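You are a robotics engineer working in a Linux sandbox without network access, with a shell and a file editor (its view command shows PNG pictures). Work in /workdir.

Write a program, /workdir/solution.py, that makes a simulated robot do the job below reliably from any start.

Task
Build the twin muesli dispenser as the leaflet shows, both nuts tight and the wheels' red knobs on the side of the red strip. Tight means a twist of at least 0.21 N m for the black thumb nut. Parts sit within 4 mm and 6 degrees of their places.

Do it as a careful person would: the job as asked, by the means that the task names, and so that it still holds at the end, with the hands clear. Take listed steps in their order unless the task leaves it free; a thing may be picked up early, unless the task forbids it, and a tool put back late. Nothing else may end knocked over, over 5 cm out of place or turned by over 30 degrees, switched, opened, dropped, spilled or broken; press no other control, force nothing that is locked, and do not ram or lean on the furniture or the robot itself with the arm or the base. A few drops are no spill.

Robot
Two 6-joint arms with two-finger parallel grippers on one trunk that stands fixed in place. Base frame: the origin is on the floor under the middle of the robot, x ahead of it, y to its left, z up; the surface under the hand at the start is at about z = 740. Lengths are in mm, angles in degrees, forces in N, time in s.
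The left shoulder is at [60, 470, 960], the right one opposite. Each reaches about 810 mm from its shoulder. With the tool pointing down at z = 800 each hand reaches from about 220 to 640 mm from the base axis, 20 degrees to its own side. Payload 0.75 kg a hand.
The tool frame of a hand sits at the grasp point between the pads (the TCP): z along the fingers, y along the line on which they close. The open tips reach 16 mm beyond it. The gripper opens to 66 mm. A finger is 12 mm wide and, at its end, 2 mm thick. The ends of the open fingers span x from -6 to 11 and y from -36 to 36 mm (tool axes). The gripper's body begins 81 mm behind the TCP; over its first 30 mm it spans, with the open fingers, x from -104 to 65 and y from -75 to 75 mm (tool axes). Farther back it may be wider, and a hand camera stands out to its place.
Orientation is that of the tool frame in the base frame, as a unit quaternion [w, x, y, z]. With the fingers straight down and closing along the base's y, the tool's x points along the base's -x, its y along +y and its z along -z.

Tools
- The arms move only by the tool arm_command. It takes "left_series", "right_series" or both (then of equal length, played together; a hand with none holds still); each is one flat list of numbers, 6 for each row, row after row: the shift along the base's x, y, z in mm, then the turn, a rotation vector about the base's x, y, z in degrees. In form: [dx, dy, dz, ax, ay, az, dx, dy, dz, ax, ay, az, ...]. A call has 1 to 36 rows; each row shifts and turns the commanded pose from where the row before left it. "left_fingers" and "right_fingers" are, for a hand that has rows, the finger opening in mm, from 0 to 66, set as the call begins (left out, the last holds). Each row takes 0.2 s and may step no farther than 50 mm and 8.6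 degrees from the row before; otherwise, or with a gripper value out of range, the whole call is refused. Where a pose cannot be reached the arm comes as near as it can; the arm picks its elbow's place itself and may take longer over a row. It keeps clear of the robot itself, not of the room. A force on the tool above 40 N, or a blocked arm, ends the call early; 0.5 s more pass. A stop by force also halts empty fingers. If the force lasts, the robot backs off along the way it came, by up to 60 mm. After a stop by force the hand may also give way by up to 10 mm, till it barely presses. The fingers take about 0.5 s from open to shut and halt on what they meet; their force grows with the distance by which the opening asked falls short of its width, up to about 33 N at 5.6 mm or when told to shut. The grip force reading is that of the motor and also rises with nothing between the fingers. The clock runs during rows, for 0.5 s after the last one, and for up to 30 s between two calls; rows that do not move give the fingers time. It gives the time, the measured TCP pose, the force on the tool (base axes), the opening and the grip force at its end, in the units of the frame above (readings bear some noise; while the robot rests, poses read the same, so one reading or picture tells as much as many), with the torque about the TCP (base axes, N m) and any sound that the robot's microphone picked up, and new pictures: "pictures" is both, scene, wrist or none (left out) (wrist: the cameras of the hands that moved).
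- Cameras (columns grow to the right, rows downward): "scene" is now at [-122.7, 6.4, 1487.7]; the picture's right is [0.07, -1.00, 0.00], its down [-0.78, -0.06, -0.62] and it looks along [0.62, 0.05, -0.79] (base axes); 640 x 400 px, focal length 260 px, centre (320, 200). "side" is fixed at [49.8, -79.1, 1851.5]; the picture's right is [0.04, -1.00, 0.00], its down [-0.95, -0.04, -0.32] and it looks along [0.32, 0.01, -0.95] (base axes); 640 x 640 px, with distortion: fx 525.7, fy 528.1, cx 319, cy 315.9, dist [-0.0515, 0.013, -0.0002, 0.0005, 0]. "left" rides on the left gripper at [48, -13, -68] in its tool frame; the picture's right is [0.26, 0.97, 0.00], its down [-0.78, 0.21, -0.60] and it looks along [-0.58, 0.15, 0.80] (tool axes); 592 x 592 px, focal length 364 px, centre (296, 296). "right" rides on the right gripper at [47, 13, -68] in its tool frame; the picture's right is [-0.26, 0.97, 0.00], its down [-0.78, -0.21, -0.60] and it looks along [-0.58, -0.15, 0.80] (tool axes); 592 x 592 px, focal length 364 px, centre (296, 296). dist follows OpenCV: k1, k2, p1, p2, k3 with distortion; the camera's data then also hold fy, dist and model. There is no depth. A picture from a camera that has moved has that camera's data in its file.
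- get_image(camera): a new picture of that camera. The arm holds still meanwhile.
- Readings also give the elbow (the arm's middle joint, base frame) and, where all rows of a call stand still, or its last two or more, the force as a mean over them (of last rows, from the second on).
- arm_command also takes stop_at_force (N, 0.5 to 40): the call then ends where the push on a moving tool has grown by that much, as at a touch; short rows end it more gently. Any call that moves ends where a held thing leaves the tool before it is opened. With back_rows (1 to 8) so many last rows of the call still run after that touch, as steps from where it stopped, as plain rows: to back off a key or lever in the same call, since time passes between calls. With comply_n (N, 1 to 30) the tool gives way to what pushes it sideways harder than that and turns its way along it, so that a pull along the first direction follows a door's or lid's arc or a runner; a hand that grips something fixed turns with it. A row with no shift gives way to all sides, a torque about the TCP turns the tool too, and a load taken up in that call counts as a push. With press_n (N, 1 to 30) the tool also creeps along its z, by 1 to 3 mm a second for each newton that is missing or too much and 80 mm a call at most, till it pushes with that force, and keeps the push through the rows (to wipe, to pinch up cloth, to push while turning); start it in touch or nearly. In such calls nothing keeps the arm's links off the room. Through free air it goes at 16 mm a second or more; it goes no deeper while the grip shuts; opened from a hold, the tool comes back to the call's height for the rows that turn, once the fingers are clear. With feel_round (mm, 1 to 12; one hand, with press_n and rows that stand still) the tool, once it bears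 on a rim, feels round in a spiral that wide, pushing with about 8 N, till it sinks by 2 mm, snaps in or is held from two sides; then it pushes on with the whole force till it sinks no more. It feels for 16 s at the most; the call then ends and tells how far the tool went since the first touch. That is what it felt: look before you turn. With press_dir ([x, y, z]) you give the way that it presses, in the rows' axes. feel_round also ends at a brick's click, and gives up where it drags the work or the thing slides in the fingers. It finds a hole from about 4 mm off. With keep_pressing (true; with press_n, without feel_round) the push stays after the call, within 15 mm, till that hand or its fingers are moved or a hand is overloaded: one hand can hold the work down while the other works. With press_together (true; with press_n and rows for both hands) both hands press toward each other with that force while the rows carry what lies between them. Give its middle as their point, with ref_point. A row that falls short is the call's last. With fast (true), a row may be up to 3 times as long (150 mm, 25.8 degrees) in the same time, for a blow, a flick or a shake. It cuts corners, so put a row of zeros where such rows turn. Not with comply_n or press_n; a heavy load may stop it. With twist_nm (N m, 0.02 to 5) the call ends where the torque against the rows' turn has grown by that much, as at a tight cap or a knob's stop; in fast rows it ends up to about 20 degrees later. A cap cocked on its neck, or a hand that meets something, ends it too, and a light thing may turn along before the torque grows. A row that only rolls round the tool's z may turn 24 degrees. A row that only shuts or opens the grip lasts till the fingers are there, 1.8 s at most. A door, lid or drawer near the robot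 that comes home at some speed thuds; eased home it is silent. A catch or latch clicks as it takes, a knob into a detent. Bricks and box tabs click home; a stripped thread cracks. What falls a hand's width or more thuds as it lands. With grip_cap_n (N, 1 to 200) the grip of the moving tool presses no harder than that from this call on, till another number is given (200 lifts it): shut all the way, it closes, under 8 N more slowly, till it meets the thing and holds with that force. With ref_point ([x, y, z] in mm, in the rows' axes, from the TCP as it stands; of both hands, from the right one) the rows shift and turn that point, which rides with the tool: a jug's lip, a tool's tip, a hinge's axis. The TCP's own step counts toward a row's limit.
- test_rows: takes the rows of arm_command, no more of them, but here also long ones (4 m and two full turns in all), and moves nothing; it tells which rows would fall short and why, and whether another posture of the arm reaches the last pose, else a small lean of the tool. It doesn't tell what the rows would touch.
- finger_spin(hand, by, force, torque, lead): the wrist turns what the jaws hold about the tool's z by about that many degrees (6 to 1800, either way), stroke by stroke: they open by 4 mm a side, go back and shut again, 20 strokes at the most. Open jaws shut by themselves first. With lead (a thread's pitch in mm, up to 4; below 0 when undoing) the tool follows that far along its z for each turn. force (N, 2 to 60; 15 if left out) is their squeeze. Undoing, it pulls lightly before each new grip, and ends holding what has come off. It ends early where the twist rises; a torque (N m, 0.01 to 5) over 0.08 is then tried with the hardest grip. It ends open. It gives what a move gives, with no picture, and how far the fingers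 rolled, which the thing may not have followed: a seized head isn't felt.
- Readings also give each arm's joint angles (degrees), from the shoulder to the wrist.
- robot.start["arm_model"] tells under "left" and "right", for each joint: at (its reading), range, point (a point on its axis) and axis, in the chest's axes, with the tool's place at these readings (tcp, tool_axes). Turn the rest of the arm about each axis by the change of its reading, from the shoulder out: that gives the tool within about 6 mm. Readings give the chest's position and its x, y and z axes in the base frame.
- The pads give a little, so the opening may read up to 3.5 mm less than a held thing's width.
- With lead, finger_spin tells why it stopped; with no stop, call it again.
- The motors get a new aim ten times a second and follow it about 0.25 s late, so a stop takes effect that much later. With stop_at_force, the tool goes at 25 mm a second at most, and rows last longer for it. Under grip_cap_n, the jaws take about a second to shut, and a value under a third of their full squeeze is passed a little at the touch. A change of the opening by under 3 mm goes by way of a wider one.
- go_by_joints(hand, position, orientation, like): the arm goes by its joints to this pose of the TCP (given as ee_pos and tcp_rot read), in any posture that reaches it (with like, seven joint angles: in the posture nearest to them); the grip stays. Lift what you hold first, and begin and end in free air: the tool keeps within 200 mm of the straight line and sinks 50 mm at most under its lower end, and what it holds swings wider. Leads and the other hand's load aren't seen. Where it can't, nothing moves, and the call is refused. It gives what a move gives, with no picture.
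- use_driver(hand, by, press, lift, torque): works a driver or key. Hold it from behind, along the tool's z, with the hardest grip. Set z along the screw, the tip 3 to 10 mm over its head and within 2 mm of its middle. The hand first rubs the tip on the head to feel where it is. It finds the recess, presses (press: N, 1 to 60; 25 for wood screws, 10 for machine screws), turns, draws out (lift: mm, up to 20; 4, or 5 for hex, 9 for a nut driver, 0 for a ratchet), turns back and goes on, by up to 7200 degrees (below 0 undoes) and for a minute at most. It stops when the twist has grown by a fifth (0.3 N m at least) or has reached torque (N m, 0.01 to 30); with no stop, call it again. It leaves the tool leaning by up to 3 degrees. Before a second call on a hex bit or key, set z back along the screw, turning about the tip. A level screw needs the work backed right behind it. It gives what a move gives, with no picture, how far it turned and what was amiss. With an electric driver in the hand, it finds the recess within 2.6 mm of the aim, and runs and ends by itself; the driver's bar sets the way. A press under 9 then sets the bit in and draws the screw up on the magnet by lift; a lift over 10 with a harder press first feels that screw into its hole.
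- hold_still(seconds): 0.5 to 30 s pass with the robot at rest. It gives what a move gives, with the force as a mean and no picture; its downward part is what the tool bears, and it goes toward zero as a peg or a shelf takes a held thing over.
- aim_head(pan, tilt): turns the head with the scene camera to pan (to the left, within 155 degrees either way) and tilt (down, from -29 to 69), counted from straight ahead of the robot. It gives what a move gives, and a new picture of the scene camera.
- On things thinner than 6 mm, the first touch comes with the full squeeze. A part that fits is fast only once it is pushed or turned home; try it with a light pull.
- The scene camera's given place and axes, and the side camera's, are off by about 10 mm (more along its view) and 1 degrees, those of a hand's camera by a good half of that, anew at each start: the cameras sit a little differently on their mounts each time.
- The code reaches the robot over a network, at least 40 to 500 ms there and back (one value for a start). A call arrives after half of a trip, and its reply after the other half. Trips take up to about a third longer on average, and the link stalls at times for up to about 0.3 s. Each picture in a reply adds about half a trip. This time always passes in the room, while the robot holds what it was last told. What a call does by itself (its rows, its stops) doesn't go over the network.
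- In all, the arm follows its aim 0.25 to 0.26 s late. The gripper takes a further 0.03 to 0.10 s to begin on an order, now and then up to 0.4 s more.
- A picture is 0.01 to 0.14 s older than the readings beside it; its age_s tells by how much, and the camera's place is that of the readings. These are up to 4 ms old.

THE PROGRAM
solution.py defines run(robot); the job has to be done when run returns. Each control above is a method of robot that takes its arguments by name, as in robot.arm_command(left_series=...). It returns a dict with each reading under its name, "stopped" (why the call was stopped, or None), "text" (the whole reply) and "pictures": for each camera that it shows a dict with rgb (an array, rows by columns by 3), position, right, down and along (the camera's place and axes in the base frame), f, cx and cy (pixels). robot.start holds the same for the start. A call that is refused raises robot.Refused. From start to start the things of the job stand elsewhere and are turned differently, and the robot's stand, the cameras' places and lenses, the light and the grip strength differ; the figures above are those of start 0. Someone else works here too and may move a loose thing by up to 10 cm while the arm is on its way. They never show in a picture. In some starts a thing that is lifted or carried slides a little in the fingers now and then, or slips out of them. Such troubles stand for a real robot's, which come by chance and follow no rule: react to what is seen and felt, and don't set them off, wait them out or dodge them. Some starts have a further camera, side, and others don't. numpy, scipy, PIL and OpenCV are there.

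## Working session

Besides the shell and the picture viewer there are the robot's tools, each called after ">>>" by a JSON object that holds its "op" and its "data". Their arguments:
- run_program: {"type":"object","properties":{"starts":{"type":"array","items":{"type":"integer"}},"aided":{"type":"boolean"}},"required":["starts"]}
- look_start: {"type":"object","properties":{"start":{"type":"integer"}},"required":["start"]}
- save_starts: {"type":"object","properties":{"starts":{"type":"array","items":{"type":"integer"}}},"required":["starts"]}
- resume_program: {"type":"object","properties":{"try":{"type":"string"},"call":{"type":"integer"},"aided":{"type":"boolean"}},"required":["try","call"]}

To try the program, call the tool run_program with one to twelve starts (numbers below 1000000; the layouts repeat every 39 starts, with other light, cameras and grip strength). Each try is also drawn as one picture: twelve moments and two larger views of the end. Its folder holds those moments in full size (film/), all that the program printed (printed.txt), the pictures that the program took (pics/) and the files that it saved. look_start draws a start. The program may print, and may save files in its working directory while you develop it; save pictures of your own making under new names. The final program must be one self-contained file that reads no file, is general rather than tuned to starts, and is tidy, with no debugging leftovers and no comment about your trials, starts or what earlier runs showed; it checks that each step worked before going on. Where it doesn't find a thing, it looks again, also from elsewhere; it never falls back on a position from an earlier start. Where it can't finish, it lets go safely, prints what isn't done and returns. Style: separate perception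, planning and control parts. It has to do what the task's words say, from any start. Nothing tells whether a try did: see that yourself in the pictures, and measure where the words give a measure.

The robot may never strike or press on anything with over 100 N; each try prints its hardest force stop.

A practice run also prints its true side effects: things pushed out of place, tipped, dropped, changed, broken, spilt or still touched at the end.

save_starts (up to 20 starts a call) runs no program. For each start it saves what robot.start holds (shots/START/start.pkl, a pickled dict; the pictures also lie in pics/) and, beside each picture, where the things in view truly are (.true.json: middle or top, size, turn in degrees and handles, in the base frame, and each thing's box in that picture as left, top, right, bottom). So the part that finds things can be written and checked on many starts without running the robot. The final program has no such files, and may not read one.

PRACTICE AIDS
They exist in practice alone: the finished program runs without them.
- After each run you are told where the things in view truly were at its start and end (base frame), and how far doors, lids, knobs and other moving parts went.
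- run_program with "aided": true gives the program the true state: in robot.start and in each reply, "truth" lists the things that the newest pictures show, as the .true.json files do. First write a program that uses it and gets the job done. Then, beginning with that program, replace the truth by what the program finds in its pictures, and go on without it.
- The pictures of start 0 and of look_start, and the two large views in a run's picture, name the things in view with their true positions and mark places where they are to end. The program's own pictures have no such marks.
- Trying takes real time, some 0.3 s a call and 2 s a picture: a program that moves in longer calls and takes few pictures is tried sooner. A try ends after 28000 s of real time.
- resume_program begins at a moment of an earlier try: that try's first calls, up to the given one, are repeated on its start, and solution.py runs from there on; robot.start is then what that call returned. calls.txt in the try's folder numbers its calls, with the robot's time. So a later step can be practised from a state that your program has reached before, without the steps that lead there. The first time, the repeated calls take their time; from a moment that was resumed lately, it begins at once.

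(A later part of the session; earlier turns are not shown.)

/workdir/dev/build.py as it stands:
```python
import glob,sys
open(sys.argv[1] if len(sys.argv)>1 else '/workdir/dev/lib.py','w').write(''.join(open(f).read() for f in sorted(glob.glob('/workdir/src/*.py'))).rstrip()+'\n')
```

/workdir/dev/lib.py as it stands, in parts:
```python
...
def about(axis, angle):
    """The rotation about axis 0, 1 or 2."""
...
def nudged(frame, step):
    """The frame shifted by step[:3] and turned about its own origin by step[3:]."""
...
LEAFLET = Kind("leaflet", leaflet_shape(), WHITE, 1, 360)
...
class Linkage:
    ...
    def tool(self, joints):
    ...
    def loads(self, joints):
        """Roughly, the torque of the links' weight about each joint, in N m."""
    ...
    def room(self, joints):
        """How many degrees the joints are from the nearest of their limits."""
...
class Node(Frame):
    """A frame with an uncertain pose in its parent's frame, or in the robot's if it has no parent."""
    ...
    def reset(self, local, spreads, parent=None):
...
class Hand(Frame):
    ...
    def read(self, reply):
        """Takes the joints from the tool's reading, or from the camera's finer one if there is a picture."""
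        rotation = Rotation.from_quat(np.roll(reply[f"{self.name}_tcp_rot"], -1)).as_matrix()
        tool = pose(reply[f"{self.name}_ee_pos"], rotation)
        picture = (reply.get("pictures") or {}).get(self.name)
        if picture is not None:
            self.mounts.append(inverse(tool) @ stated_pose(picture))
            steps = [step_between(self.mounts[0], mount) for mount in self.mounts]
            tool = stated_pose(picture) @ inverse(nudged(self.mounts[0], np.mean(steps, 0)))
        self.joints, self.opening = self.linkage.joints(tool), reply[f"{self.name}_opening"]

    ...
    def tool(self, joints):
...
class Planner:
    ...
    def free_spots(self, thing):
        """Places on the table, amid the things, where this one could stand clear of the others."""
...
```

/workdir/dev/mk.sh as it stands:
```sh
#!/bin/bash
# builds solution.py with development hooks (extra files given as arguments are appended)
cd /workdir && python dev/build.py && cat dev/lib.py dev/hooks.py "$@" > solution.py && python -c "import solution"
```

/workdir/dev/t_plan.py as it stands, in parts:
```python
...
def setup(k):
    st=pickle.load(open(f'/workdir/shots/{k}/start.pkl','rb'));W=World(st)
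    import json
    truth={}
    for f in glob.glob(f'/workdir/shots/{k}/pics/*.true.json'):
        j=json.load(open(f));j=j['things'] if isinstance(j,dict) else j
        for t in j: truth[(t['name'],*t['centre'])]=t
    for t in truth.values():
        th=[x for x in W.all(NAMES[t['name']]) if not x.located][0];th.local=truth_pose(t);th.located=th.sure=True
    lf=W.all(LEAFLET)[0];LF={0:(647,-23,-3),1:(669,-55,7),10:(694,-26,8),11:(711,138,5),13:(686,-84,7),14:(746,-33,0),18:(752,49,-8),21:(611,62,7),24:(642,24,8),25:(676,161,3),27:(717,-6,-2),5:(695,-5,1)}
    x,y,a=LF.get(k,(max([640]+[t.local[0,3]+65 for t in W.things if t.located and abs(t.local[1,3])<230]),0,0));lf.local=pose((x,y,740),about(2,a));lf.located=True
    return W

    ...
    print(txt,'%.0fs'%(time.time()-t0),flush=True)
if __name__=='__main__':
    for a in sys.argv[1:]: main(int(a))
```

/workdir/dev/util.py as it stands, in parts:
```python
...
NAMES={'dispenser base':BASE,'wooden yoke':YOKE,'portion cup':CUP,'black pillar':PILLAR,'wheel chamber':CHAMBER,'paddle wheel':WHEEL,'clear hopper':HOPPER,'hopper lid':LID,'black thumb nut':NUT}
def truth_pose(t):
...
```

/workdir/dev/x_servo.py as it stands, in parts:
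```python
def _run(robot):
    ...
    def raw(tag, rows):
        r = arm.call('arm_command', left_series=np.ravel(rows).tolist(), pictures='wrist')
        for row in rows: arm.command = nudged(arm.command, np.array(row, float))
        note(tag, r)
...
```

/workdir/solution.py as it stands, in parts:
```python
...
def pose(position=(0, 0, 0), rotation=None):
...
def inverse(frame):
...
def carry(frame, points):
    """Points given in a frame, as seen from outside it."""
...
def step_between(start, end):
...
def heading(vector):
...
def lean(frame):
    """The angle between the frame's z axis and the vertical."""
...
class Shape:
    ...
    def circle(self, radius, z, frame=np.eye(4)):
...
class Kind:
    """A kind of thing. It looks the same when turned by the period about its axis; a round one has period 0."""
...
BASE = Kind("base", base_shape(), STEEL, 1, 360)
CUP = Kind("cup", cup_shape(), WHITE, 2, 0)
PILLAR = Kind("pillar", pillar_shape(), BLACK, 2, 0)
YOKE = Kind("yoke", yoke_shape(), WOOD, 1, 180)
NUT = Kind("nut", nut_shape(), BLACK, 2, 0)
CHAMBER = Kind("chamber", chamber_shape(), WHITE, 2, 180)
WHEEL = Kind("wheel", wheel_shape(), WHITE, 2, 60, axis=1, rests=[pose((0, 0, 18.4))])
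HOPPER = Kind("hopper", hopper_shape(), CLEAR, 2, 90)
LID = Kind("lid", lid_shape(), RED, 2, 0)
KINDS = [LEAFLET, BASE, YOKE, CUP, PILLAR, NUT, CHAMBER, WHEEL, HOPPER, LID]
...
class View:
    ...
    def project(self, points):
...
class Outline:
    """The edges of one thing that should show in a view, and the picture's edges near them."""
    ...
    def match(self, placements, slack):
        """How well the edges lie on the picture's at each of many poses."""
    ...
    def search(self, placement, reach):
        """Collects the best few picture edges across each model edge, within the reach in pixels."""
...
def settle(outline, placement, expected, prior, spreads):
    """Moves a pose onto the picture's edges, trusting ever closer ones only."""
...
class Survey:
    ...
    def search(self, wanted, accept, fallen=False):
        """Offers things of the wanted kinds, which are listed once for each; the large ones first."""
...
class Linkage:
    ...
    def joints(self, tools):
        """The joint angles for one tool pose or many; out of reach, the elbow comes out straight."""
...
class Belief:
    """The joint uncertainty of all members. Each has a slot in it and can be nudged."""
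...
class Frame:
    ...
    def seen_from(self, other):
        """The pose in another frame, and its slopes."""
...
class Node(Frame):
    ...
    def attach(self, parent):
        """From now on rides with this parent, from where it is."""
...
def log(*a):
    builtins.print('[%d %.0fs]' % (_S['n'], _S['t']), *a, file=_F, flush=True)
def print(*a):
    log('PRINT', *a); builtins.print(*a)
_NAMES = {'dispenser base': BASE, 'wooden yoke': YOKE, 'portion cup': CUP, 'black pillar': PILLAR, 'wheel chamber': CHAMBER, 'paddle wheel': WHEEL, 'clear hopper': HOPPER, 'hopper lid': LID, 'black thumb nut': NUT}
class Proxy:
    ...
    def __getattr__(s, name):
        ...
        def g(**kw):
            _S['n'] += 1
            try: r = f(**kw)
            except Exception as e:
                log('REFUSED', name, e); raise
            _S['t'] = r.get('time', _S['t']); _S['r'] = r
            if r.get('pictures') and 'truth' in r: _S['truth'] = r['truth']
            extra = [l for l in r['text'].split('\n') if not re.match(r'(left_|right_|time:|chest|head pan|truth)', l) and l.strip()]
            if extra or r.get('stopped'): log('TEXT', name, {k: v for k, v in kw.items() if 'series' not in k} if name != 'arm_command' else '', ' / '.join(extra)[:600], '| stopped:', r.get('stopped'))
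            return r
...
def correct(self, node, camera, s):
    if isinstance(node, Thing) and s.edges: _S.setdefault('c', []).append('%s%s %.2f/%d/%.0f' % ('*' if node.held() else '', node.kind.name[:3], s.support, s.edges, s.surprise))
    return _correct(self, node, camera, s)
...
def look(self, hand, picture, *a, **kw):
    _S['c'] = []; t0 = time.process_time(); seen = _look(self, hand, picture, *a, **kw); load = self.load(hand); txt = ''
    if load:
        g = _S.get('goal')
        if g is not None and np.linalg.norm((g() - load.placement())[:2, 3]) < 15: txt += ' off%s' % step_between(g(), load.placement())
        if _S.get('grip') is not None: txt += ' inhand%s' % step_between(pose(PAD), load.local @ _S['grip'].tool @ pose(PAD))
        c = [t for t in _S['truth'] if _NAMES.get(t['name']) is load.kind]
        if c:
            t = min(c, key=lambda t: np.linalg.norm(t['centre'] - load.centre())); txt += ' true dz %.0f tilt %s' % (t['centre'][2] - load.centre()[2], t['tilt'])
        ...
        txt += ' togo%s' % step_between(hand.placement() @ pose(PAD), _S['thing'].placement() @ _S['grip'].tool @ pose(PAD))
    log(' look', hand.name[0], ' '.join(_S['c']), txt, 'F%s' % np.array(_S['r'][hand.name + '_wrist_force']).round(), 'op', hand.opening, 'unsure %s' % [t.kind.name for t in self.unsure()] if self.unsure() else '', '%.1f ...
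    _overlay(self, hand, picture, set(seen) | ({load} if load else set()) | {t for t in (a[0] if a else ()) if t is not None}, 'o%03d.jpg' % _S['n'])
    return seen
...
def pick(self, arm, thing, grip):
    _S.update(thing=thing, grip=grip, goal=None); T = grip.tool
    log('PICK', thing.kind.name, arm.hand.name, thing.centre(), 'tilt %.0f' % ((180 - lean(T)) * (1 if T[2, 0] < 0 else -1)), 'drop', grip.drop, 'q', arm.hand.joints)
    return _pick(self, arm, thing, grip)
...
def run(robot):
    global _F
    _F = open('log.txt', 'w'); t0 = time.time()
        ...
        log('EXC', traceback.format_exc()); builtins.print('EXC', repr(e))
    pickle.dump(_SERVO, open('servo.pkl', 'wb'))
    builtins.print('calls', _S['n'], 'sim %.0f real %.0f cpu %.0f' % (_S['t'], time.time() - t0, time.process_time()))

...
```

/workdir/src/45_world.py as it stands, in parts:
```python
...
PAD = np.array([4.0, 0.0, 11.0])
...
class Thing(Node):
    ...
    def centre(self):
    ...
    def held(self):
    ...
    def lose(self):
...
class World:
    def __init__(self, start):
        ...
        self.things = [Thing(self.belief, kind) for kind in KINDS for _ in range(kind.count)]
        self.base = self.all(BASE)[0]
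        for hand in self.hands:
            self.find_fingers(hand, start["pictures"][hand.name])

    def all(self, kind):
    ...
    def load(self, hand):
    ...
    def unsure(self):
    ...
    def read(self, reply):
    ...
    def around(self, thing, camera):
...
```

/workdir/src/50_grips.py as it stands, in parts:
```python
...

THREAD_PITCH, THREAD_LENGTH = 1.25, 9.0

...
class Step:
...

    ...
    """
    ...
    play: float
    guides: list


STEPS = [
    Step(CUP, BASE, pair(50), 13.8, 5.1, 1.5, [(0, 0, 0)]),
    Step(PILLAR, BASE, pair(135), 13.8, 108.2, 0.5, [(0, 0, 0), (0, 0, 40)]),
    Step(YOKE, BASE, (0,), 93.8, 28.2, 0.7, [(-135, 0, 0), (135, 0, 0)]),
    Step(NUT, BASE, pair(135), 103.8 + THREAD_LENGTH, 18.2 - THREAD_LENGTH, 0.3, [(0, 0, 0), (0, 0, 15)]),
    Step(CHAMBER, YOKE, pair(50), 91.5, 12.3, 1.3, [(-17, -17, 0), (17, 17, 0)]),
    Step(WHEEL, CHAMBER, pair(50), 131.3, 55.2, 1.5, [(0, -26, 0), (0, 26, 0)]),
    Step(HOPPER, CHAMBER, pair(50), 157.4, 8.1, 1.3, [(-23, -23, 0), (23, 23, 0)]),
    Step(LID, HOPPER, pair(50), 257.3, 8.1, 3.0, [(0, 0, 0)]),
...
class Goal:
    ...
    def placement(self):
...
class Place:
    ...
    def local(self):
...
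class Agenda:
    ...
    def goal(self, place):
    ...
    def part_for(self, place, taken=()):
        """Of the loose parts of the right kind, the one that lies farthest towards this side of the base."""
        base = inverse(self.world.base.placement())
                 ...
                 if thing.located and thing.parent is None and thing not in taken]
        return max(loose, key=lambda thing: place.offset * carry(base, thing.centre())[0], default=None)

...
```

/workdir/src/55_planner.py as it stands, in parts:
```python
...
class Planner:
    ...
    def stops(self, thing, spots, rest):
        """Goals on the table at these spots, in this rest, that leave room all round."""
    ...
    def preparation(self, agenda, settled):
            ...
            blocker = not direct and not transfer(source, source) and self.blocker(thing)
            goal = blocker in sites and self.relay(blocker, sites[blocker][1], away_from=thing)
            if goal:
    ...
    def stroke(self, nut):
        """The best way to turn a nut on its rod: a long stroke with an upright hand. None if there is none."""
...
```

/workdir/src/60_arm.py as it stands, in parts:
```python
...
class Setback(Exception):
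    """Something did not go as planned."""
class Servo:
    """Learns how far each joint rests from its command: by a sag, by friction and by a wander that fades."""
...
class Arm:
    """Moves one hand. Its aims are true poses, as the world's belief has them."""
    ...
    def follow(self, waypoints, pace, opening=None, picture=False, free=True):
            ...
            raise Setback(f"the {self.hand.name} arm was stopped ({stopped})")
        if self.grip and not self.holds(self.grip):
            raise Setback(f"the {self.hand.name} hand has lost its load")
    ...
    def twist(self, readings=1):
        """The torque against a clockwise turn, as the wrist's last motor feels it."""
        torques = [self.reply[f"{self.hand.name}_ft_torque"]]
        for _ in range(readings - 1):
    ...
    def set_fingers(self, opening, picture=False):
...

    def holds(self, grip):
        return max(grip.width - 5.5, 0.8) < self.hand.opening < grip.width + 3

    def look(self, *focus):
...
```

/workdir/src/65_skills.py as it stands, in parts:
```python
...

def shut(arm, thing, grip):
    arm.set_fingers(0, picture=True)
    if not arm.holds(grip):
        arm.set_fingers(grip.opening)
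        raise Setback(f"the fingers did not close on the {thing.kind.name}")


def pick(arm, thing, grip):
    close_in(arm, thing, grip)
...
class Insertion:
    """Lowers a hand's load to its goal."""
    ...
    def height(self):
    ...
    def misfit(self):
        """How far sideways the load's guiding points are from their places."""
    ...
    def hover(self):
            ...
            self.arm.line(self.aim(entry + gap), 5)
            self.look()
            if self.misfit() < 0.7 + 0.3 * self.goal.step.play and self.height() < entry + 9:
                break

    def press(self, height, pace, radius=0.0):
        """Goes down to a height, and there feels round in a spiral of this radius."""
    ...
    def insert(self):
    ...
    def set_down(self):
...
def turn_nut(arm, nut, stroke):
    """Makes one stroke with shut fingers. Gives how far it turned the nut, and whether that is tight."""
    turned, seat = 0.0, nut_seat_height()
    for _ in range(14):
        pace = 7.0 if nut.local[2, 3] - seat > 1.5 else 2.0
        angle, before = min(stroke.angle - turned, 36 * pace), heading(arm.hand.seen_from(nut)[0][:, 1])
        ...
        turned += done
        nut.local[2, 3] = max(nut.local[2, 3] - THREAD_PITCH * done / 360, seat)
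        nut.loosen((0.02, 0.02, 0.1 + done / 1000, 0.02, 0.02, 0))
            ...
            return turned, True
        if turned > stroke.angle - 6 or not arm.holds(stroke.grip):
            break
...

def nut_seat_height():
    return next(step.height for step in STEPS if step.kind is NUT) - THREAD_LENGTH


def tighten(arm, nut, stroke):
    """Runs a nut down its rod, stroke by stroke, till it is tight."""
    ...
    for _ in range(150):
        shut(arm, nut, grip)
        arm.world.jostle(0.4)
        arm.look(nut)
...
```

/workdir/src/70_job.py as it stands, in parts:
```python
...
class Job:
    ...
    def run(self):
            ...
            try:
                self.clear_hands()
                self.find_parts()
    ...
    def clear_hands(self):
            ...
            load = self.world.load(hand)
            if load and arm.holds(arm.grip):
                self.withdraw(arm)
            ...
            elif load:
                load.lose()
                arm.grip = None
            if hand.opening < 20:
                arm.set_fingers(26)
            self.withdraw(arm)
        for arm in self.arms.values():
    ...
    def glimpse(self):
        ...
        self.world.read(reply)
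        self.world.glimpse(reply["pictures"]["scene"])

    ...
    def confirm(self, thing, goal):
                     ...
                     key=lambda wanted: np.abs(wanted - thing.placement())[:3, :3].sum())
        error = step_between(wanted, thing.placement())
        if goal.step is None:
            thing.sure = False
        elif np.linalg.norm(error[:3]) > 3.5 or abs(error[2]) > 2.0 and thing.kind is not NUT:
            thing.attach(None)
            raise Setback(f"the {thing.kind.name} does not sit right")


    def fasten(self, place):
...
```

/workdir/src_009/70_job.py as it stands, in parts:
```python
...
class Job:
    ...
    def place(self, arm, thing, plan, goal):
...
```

```bash
cd /workdir
python - <<'EOF'
def sub(p, *pairs):
    p='/workdir/src/'+p; s=open(p).read()
    for a,b in zip(pairs[::2],pairs[1::2]):
        assert a in s,(p,a)
        s=s.replace(a,b)
    open(p,'w').write(s)
sub('45_world.py','''        self.base = self.all(BASE)[0]
''','''        self.base = self.all(BASE)[0]
        self.extent = []
''')
sub('50_grips.py','THREAD_PITCH, THREAD_LENGTH = 1.25, 9.0','NUT_SEAT, THREAD_PITCH, THREAD_LENGTH = 103.8, 1.25, 9.0',
 '103.8 + THREAD_LENGTH','NUT_SEAT + THREAD_LENGTH',
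 '''        return max(loose, key=lambda thing: place.offset''','''        if place.part in loose:
            return place.part
        return max(loose, key=lambda thing: place.offset''',
 '''        """Of the loose parts of the right kind, the one that lies farthest towards this side of the base."""''',
 '''        """The loose part that was meant for a place, else the one that lies farthest towards its side."""''')
sub('55_planner.py','''            goal = blocker in sites and self.relay''','''            goal = blocker in sites.keys() - settled and self.relay''')
sub('60_arm.py','if self.grip and not self.holds(self.grip):','if self.grip and not self.holds():',
'''    def holds(self, grip):
        return max(grip.width - 5.5, 0.8) < self.hand.opening < grip.width + 3
''','''    def shut(self, grip):
        self.grip = grip
        self.set_fingers(0, picture=True)
        if not self.holds():
            raise Setback(f"the {self.hand.name} hand did not close on its part")

    def holds(self):
        return max(self.grip.width - 5.5, 0.8) < self.hand.opening < self.grip.width + 3

    def let_go(self):
        opening, self.grip = self.grip.opening, None
        self.set_fingers(opening)
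''')
sub('65_skills.py','''def shut(arm, thing, grip):
    arm.set_fingers(0, picture=True)
    if not arm.holds(grip):
        arm.set_fingers(grip.opening)
        raise Setback(f"the fingers did not close on the {thing.kind.name}")


''','',
'''    shut(arm, thing, grip)
    arm.grip, thing.support = grip, 0.0
''','''    arm.shut(grip)
    thing.support = 0.0
''',
'''        self.look()
        self.insert() if step else self.set_down()
        opening, arm.grip = arm.grip.opening, None
        arm.set_fingers(opening)
''','''        if step:
            self.insert()
        else:
            self.set_down()
        arm.let_go()
''',
'''    turned, seat = 0.0, nut_seat_height()
''','''    turned = 0.0
''','nut.local[2, 3] - seat','nut.local[2, 3] - NUT_SEAT','360, seat)','360, NUT_SEAT)',
'arm.holds(stroke.grip)','arm.holds()',
'''def nut_seat_height():
    return next(step.height for step in STEPS if step.kind is NUT) - THREAD_LENGTH


''','',
'''        shut(arm, nut, grip)
''','''        arm.shut(grip)
''','''        arm.set_fingers(grip.opening)
''','''        arm.let_go()
''')
sub('70_job.py','arm.holds(arm.grip)','arm.holds()','''                load.lose()
                arm.grip = None
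            if hand.opening < 20:
                arm.set_fingers(26)
''','''                load.lose()
            if arm.grip:
                arm.let_go()
''',
'''        if goal.step is None:
            thing.sure = False
        elif np.linalg.norm(error[:3]) > 3.5 or abs(error[2]) > 2.0 and thing.kind is not NUT:
            thing.attach(None)
            raise Setback(f"the {thing.kind.name} does not sit right")

''','''        spreads = np.array(goal.step.spreads() if goal.step else (30, 30, 0.2, 0.2, 0.2, 30))
        if np.any(np.abs(error) > spreads + (1.8, 1.8, 1.8, 3, 3, 3)):
            thing.attach(None)
            raise Setback(f"the {thing.kind.name} does not sit right")
        thing.settle(inverse(thing.parent.placement()) @ wanted if thing.parent else wanted, spreads)
''',
'''        error = step_between(wanted, thing.placement())
''','''        if thing.parent:
            wanted = inverse(thing.parent.placement()) @ wanted
        error = step_between(wanted, thing.local)
''','''thing.settle(inverse(thing.parent.placement()) @ wanted if thing.parent else wanted, spreads)''','thing.settle(wanted, spreads)')
sub('50_grips.py','''    guides: list

''','''    guides: list

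    def spreads(self):
        """How far a seated part may be shifted and turned from its place, along the base's axes."""
        if self.kind is WHEEL:
            return 0.8, 1.8, 0.4, 0.5, 60, 1.5
        if self.kind is NUT:
            return 0.3, 0.3, 3.0, 2.0, 2.0, 60
        return self.play, self.play, 0.3, 0.4, 0.4, 2.5 if self.kind.period else 60

''')
EOF
head -12 runs/009_start6/calls.txt | cut -c1-200; tail -3 runs/009_start6/calls.txt | cut -c1-200
cat > dev/hooks.py <<'EOF'


# ===== development hooks =====
import pickle, time, traceback, builtins, os, re, io, zlib, base64
np.set_printoptions(linewidth=200, suppress=True, precision=1)
_F = None
_S = dict(t=0, n=0, truth=[], k=0)
def log(*a):
    builtins.print('[%d %.0fs]' % (_S['n'], _S['t']), *a, file=_F, flush=True)
def print(*a):
    log('PRINT', *a); builtins.print('[%d]' % _S['n'], *a)
_NAMES = {'dispenser base': BASE, 'wooden yoke': YOKE, 'portion cup': CUP, 'black pillar': PILLAR, 'wheel chamber': CHAMBER, 'paddle wheel': WHEEL, 'clear hopper': HOPPER, 'hopper lid': LID, 'black thumb nut': NUT}
class Proxy:
    def __init__(s, robot): s._r = robot; s.start = robot.start; s.Refused = robot.Refused
    def __getattr__(s, name):
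        f = getattr(s._r, name)
        def g(**kw):
            _S['n'] += 1
            try: r = f(**kw)
            except Exception as e:
                log('REFUSED', name, e); raise
            _S['t'] = r.get('time', _S['t']); _S['r'] = r
            if r.get('pictures') and 'truth' in r: _S['truth'] = r['truth']
            extra = [l for l in r['text'].split('\n') if not re.match(r'(left_|right_|time:|chest|head pan|truth|(left|right) joints allow)', l) and l.strip()]
            if extra or r.get('stopped'): log('TEXT', name, ' / '.join(extra)[:400], '| stopped:', r.get('stopped'))
            if any('heard' in l for l in extra): builtins.print('[%d]' % _S['n'], [l for l in extra if 'heard' in l])
            return r
        return g
def _ids():
    ids = {('kind', k.name): k for k in KINDS}; ids.update({('shape', k.name): k.shape for k in KINDS})
    ids.update({('step', i): s for i, s in enumerate(STEPS)})
    ids.update({('class', n): c for n, c in globals().items() if isinstance(c, type) and c.__module__ == Kind.__module__})
    return ids
def _dump(job):
    ids = {id(v): k for k, v in _ids().items()}; ids[id(job.robot)] = ('robot',)
    for a in job.arms.values(): ids[id(a.reply)] = ('reply',)
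    for a in job.arms.values():
        if a.picture is not None: ids[id(a.picture)] = ('none',)
    class P(pickle.Pickler):
        def persistent_id(s, o): return ids.get(id(o))
    b = io.BytesIO(); P(b).dump(job); open('state%03d.bin' % _S['n'], 'wb').write(zlib.compress(b.getvalue()))
def _load(data, robot):
    ids = _ids(); ids.update({('robot',): robot, ('reply',): robot and robot.start, ('none',): None})
    class U(pickle.Unpickler):
        def persistent_load(s, k): return ids[k]
    return U(io.BytesIO(zlib.decompress(data))).load()
def _overlay(W, hand, picture, things, name):
    view = W.view(picture, hand.camera); im = picture['rgb'][..., ::-1].copy()
    for t in things:
        T = t.seen_from(hand.camera)[0]; o = Outline(view, t.shape, T, W.around(t, hand.camera))
        if len(o) < 3: continue
        o.search(T, 3); w = o.misfit(T, 1.2)[1] / o.weights
        for p, k in zip(view.project(carry(T, o.points)), w): cv2.circle(im, tuple(np.rint(p * 4).astype(int)), 3, (0, 255, 0) if k > .3 else (0, 0, 255), -1, cv2.LINE_AA, 2)
    cv2.imwrite(name, im, [cv2.IMWRITE_JPEG_QUALITY, 85])
_correct = Belief.correct
def correct(self, node, camera, s):
    if isinstance(node, Thing) and s.edges: _S.setdefault('c', []).append('%s%s %.2f/%d/%.0f' % ('*' if node.held() else '', node.kind.name[:3], s.support, s.edges, s.surprise))
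    return _correct(self, node, camera, s)
Belief.correct = correct
_wider = World.sight_wider
def sight_wider(self, view, camera, thing, sighting, *a):
    r = _wider(self, view, camera, thing, sighting, *a)
    if r is not sighting: _S.setdefault('c', []).append('WIDE(%.2f)' % (sighting.support if sighting else 0))
    return r
World.sight_wider = sight_wider
_look = World.look
def look(self, hand, picture, *a, **kw):
    _S['c'] = []; t0 = time.process_time(); seen = _look(self, hand, picture, *a, **kw); load = self.load(hand); txt = ''
    if load:
        g = _S.get('goal')
        if g is not None and np.linalg.norm((g() - load.placement())[:2, 3]) < 15: txt += ' off%s' % step_between(g(), load.placement())
        if _S.get('grip') is not None: txt += ' inhand%s' % step_between(pose(PAD), load.local @ _S['grip'].tool @ pose(PAD))
    elif _S.get('thing') is not None and _S.get('grip') is not None:
        th = _S['thing']
        if th.parent is None or th.kind is NUT: txt += ' togo%s' % step_between(hand.placement() @ pose(PAD), th.placement() @ _S['grip'].tool @ pose(PAD))
        if th.kind is NUT and th.parent is self.base: txt += ' h %.2f base %s' % (th.local[2, 3] - NUT_SEAT, np.r_[self.base.local[:2, 3], heading(self.base.local[:, 0])])
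    log(' look', hand.name[0], ' '.join(_S['c']), txt, 'F%s' % np.array(_S['r'][hand.name + '_wrist_force']).round(), 'op', hand.opening, 'unsure %s' % [t.kind.name for t in self.unsure()] if self.unsure() else '', '%.1fs' % (time.process_time() - t0))
    _overlay(self, hand, picture, set(seen) | ({load} if load else set()) | {t for t in (a[0] if a else ()) if t is not None and t.located}, 'o%03d.jpg' % _S['n'])
    return seen
World.look = look
_glimpse = World.glimpse
def glimpse(self, picture):
    un = self.unsure(); _glimpse(self, picture)
    log('GLIMPSE', ['%s %s %.0f' % (t.kind.name, t.centre().round(), lean(t.local)) if t.located else t.kind.name + ' NONE' for t in un])
World.glimpse = glimpse
_pick = pick
def pick(arm, thing, grip):
    _S.update(thing=thing, grip=grip, goal=None); T = grip.tool
    log('PICK', thing.kind.name, arm.hand.name, thing.centre(), 'lean %.0f' % lean(thing.placement()), 'tilt %.0f' % (180 - lean(thing.placement() @ T)), 'drop', grip.drop, 'q', arm.hand.joints)
    return _pick(arm, thing, grip)
_init = Insertion.__init__
def init(self, arm, goal, turn):
    _init(self, arm, goal, turn); _S.update(goal=self.target)
Insertion.__init__ = init
_press = Insertion.press
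def press(self, height, pace, radius=0.0):
    _press(self, height, pace, radius); log('  PRESS', self.thing.kind.name, 'to %.1f r %.1f -> h %.1f' % (height, radius, self.height()))
Insertion.press = press
_confirm = Job.confirm
def confirm(self, thing, goal):
    log('PLACED', thing.kind.name, 'table' if goal.step is None else '', step_between(goal.placement(), thing.placement())); _S.update(thing=None, goal=None)
    return _confirm(self, thing, goal)
Job.confirm = confirm
_tighten = tighten
def tighten(arm, nut, stroke):
    _S.update(thing=nut, grip=stroke.grip, goal=None); log('TIGHTEN', arm.hand.name, 'tilt %.0f' % (180 - lean(stroke.grip.tool)), 'angle', stroke.angle, 'q', arm.hand.joints)
    _tighten(arm, nut, stroke); _S.update(thing=None)
_screw = Arm.screw
def screw(self, axis, angle, pace, twist):
    q = self.hand.joints; r = _screw(self, axis, angle, pace, twist)
    log('  SCREW %.0f pace %.1f limit %.2f -> roll %.1f twist %.2f' % (angle, pace, twist, self.hand.joints[5] - q[5], self.twist()), 'T %.2f %.2f %.2f' % tuple(self.reply[self.hand.name + '_ft_torque']))
    return r
Arm.screw = screw
_twist = Arm.twist
def twist(self, readings=1):
    r = _twist(self, readings)
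    if readings > 1: log('  TWIST %.3f' % r); builtins.print('[%d] twist %.2f' % (_S['n'], r))
    return r
Arm.twist = twist
def _dumping(name):
    f = getattr(Job, name)
    def g(self, *a):
        log('STATE', name, *map(str, a)); _dump(self); return f(self, *a)
    setattr(Job, name, g)
for _n in 'install', 'fasten', 'clear_hands': _dumping(_n)
_prep = Planner.preparation
def preparation(self, agenda, settled):
    t0 = time.process_time(); r = _prep(self, agenda, settled)
    log('PREPARE', r and (r[0].kind.name, r[0].centre(), r[1].local[:3, 3]), '%.0fs' % (time.process_time() - t0)); return r
Planner.preparation = preparation
_learn = Servo.learn
_SERVO = []
def learn(self, errors, ways):
    _SERVO.append((_S['n'], self.linkage.senses[0], errors, ways, self.learned.copy())); return _learn(self, errors, ways)
Servo.learn = learn
_run = run
def run(robot):
    global _F
    _F = open('log.txt', 'w'); t0 = time.time()
    try: _run(Proxy(robot))
    except Exception as e:
        log('EXC', traceback.format_exc()); builtins.print('EXC', repr(e))
    pickle.dump(_SERVO, open('servo.pkl', 'wb'))
    builtins.print('calls', _S['n'], 'sim %.0f real %.0f cpu %.0f' % (_S['t'], time.time() - t0, time.process_time()))
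EOF
cat > dev/resume.sh <<'EOF'
#!/bin/bash
# resume.sh RUN CALL [extra.py]: builds solution.py that goes on from the saved state
cd /workdir; python - "$1" "$2" > tmp/resume.py <<'PY'
import sys,base64
d=open('/workdir/runs/%s/state%03d.bin'%(sys.argv[1],int(sys.argv[2])),'rb').read()
print('\n_STATE = %r\ndef _job(robot):\n    _S["n"] = %s; _S["r"] = robot.start\n    return _load(base64.b64decode(_STATE), robot)\ndef _run(robot):\n    _job(robot).run()\n'%(base64.b64encode(d).decode(),sys.argv[2]))
PY
shift; shift; dev/mk.sh tmp/resume.py "$@"
EOF
chmod +x dev/resume.sh; dev/mk.sh && echo ok
```

```text
1 1.9 s go_by_joints
2 6.2 s arm_command
3 7.4 s go_by_joints
4 11.5 s arm_command
5 13.2 s aim_head
6 23.7 s arm_command
7 38.7 s arm_command
8 43.7 s arm_command
9 53.8 s arm_command
10 59.0 s arm_command
11 65.4 s arm_command
12 69.2 s arm_command
76 298.4 s arm_command
77 300.9 s arm_command
78 305.2 s arm_command
ok
```

```bash
cd /workdir
cat > dev/t_mock.py <<'EOF'
# Logic test: ideal robot, belief = truth. usage: t_mock.py [drop=kind:rest] N...
import json,os
from util import *
import lib
LF={0:(647,-23,-3),1:(669,-55,7),10:(694,-26,8),11:(711,138,5),13:(686,-84,7),14:(746,-33,0),18:(752,49,-8),21:(611,62,7),24:(642,24,8),25:(676,161,3),27:(717,-6,-2),5:(695,-5,1)}
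def truth_of(k):
    truth={}
    for f in glob.glob(f'/workdir/shots/{k}/pics/*.true.json'):
        j=json.load(open(f));j=j['things'] if isinstance(j,dict) else j
        for t in j: truth[(t['name'],*t['centre'])]=t
    return list(truth.values())
class Fake:
    class Refused(Exception): pass
    def __init__(s,k,drop):
        s.k=k;s.start=pickle.load(open(f'/workdir/shots/{k}/start.pkl','rb'));s.r={a:b for a,b in s.start.items() if a!='pictures'};s.cmd={};s.rows=0;s.calls=0;s.drop=drop;s.fallen={};s.rng=np.random.default_rng(k)
    def reply(s,name,stopped=None):
        arm=[a for a in s.job.arms.values() if a.hand.name==name][0];L=arm.linkage;q=L.joints(s.cmd[name]);q=q+Servo.SAG*L.loads(q);T=L.tool(q)
        assert L.room(q)>-9,('limit',q)
        s.r[name+'_ee_pos']=T[:3,3];s.r[name+'_tcp_rot']=np.roll(Rotation.from_matrix(T[:3,:3]).as_quat(),1);s.r['stopped']=stopped;s.calls+=1
        return dict(s.r)
    def go_by_joints(s,hand,position,orientation,like):
        s.cmd[hand]=pose(position,Rotation.from_quat(np.roll(orientation,-1)).as_matrix());return s.reply(hand)
    def aim_head(s,pan,tilt): return dict(s.r,pictures={'scene':None})
    def arm_command(s,pictures,twist_nm=None,**kw):
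        name='left' if 'left_series' in kw else 'right';arm=[a for a in s.job.arms.values() if a.hand.name==name][0]
        rows=np.reshape(kw[name+'_series'],(-1,6));assert len(rows)<=36 and np.linalg.norm(rows[:,:3],axis=1).max()<=50 and np.linalg.norm(rows[:,3:],axis=1).max()<=8.6,rows
        if name not in s.cmd: s.cmd[name]=arm.command
        s.rows+=len(rows)+3
        for r in rows: s.cmd[name]=nudged(s.cmd[name],r)
        o=kw.get(name+'_fingers')
        if o is not None: s.r[name+'_opening']=o if o else arm.grip.width-0.5;s.r[name+'_ft_torque']=[0,0,0]
        if twist_nm:
            nut=min(s.job.world.all(NUT),key=lambda n:np.linalg.norm(n.centre()-s.cmd[name][:3,3]))
            if nut.local[2,3]<NUT_SEAT+0.01: s.r[name+'_ft_torque']=[0,0,0.5]
        load=s.job.world.load(arm.hand)
        if s.drop and load and load.kind.name==s.drop[0] and len(rows)>9:
            rest=load.kind.rests[int(s.drop[1])];s.drop=None;s.r[name+'_opening']=0.1
            spots=s.job.planner.free_spots(load);spots=spots[np.argsort(np.linalg.norm(spots-s.home[load][:3,3],axis=1))[:12]]
            g=list(s.job.planner.stops(load,spots,rest));s.fallen[load]=g[s.rng.integers(len(g))].local
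            return s.reply(name,'the held thing left the tool')
        return s.reply(name)
def main(k,drop):
    R=Fake(k,drop);job=R.job=Job(R);W=job.world;out=[];t0=time.time()
    def glimpse(self,picture):
        if not self.base.located:
            for t in truth_of(k):
                th=[x for x in W.all(NAMES[t['name']]) if not x.located][0];th.local=truth_pose(t);th.located=th.sure=True
            lf=W.all(LEAFLET)[0];x,y,a=LF.get(k,(max([640]+[t.local[0,3]+65 for t in W.things if t.located and abs(t.local[1,3])<230]),0,0));lf.local=pose((x,y,740),about(2,a));lf.located=lf.sure=True
            for th in W.things:
                if not th.located: th.local=pose((600,520*(1 if W.all(th.kind)[0].local[1,3]<0 else -1),740))@th.kind.rests[0];th.located=th.sure=True;out.append('made:'+th.kind.name)
            R.home={t:t.local for t in W.things}
        for th,T in R.fallen.items(): th.reset(T,np.zeros(6));th.located=th.sure=True;th.lost=False
        R.fallen={}
    World.glimpse=glimpse
    World.look=lambda self,hand,picture,focus=():{t for t in self.things if t.located}
    Node.loosen=lambda *a:None
    def confirm(self,thing,goal):
        w=min((goal.placement()@t for t in goal.turns),key=lambda w:np.abs(w-thing.placement())[:3,:3].sum());thing.reset(inverse(thing.parent.placement())@w if thing.parent else w,np.zeros(6),thing.parent)
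        if not goal.step: out.append('R'+thing.kind.name[:3])
    Job.confirm=confirm
    lib.print=lambda m:out.append('\n     '+m[:150]) if '\n     '+m[:150] not in out else None
    def tighten(arm,nut,stroke):
        out.append('s%.0f/%d'%(180-lean(stroke.grip.tool),stroke.angle));TG(arm,nut,stroke)
    lib.tighten=tighten
    job.run()
    print('%2d'%k,'calls',R.calls,'sim %.0f'%(R.rows*.2),'cpu %.0f'%(time.time()-t0),' '.join(out),flush=True)
TG=lib.tighten
if __name__=='__main__':
    drop=None
    for a in sys.argv[1:]:
        if a.startswith('drop='): drop=a[5:].split(':')
        else: main(int(a),drop)
EOF
export OMP_NUM_THREADS=1; cd dev; timeout 500 python t_mock.py 4 0 & timeout 500 python t_mock.py 10 18; wait
```

```text
 4 calls 531 sim 1181 cpu 30 s0/288 s0/288 
     The dispenser is built.
10 calls 577 sim 1251 cpu 31 s8/136 s0/288 
     The dispenser is built.
 0 calls 528 sim 1157 cpu 26 s0/288 s0/288 
     The dispenser is built.
18 calls 743 sim 1479 cpu 42 Rpil Rnut Rcha s0/288 s24/80 Rhop 
     The dispenser is built.
```

```bash
cd /workdir
python - <<'EOF'
p='/workdir/dev/hooks.py'; s=open(p).read()
s=s.replace("""_S['truth'] = r['truth']
""","""_S['truth'] = r['truth']; _TRUTH[_S['n']] = r['truth']
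""").replace("_F = None\n","_F = None; _TRUTH = {}\n")
s=s.replace("""for t in un])
World.glimpse""","""for t in un])
    if len(un) < 6: log('  TRUE', [(t['name'], t['centre'], t['yaw'], t['tilt']) for t in _S['truth'] if _NAMES.get(t['name']) in [u.kind for u in un]])
World.glimpse""")
s=s.replace("""    pickle.dump(_SERVO, open('servo.pkl', 'wb'))""","""    pickle.dump(_SERVO, open('servo.pkl', 'wb')); pickle.dump(_TRUTH, open('truth.pkl', 'wb'))""")
open(p,'w').write(s)
p='/workdir/src/70_job.py'; s=open(p).read()
open(p,'w').write(s)
EOF
cat > tmp/few.py <<'EOF'

def _run(robot):
    job = Job(robot); job.setbacks = collections.Counter()
    class C(collections.Counter):
        def __missing__(s, k): return 5
    job.setbacks = C(); job.run()
EOF
dev/mk.sh tmp/few.py; export OMP_NUM_THREADS=1; cp dev/lib.py tmp/lib_keep.py; cd dev; (nohup python t_mock.py 1 2 3 5 6 7 8 9 11 12 13 14 15 16 17 19 20 21 22 23 24 25 26 27 28 > ../tmp/mock1.txt 2>&1 &)
```

```text
(no output)
```

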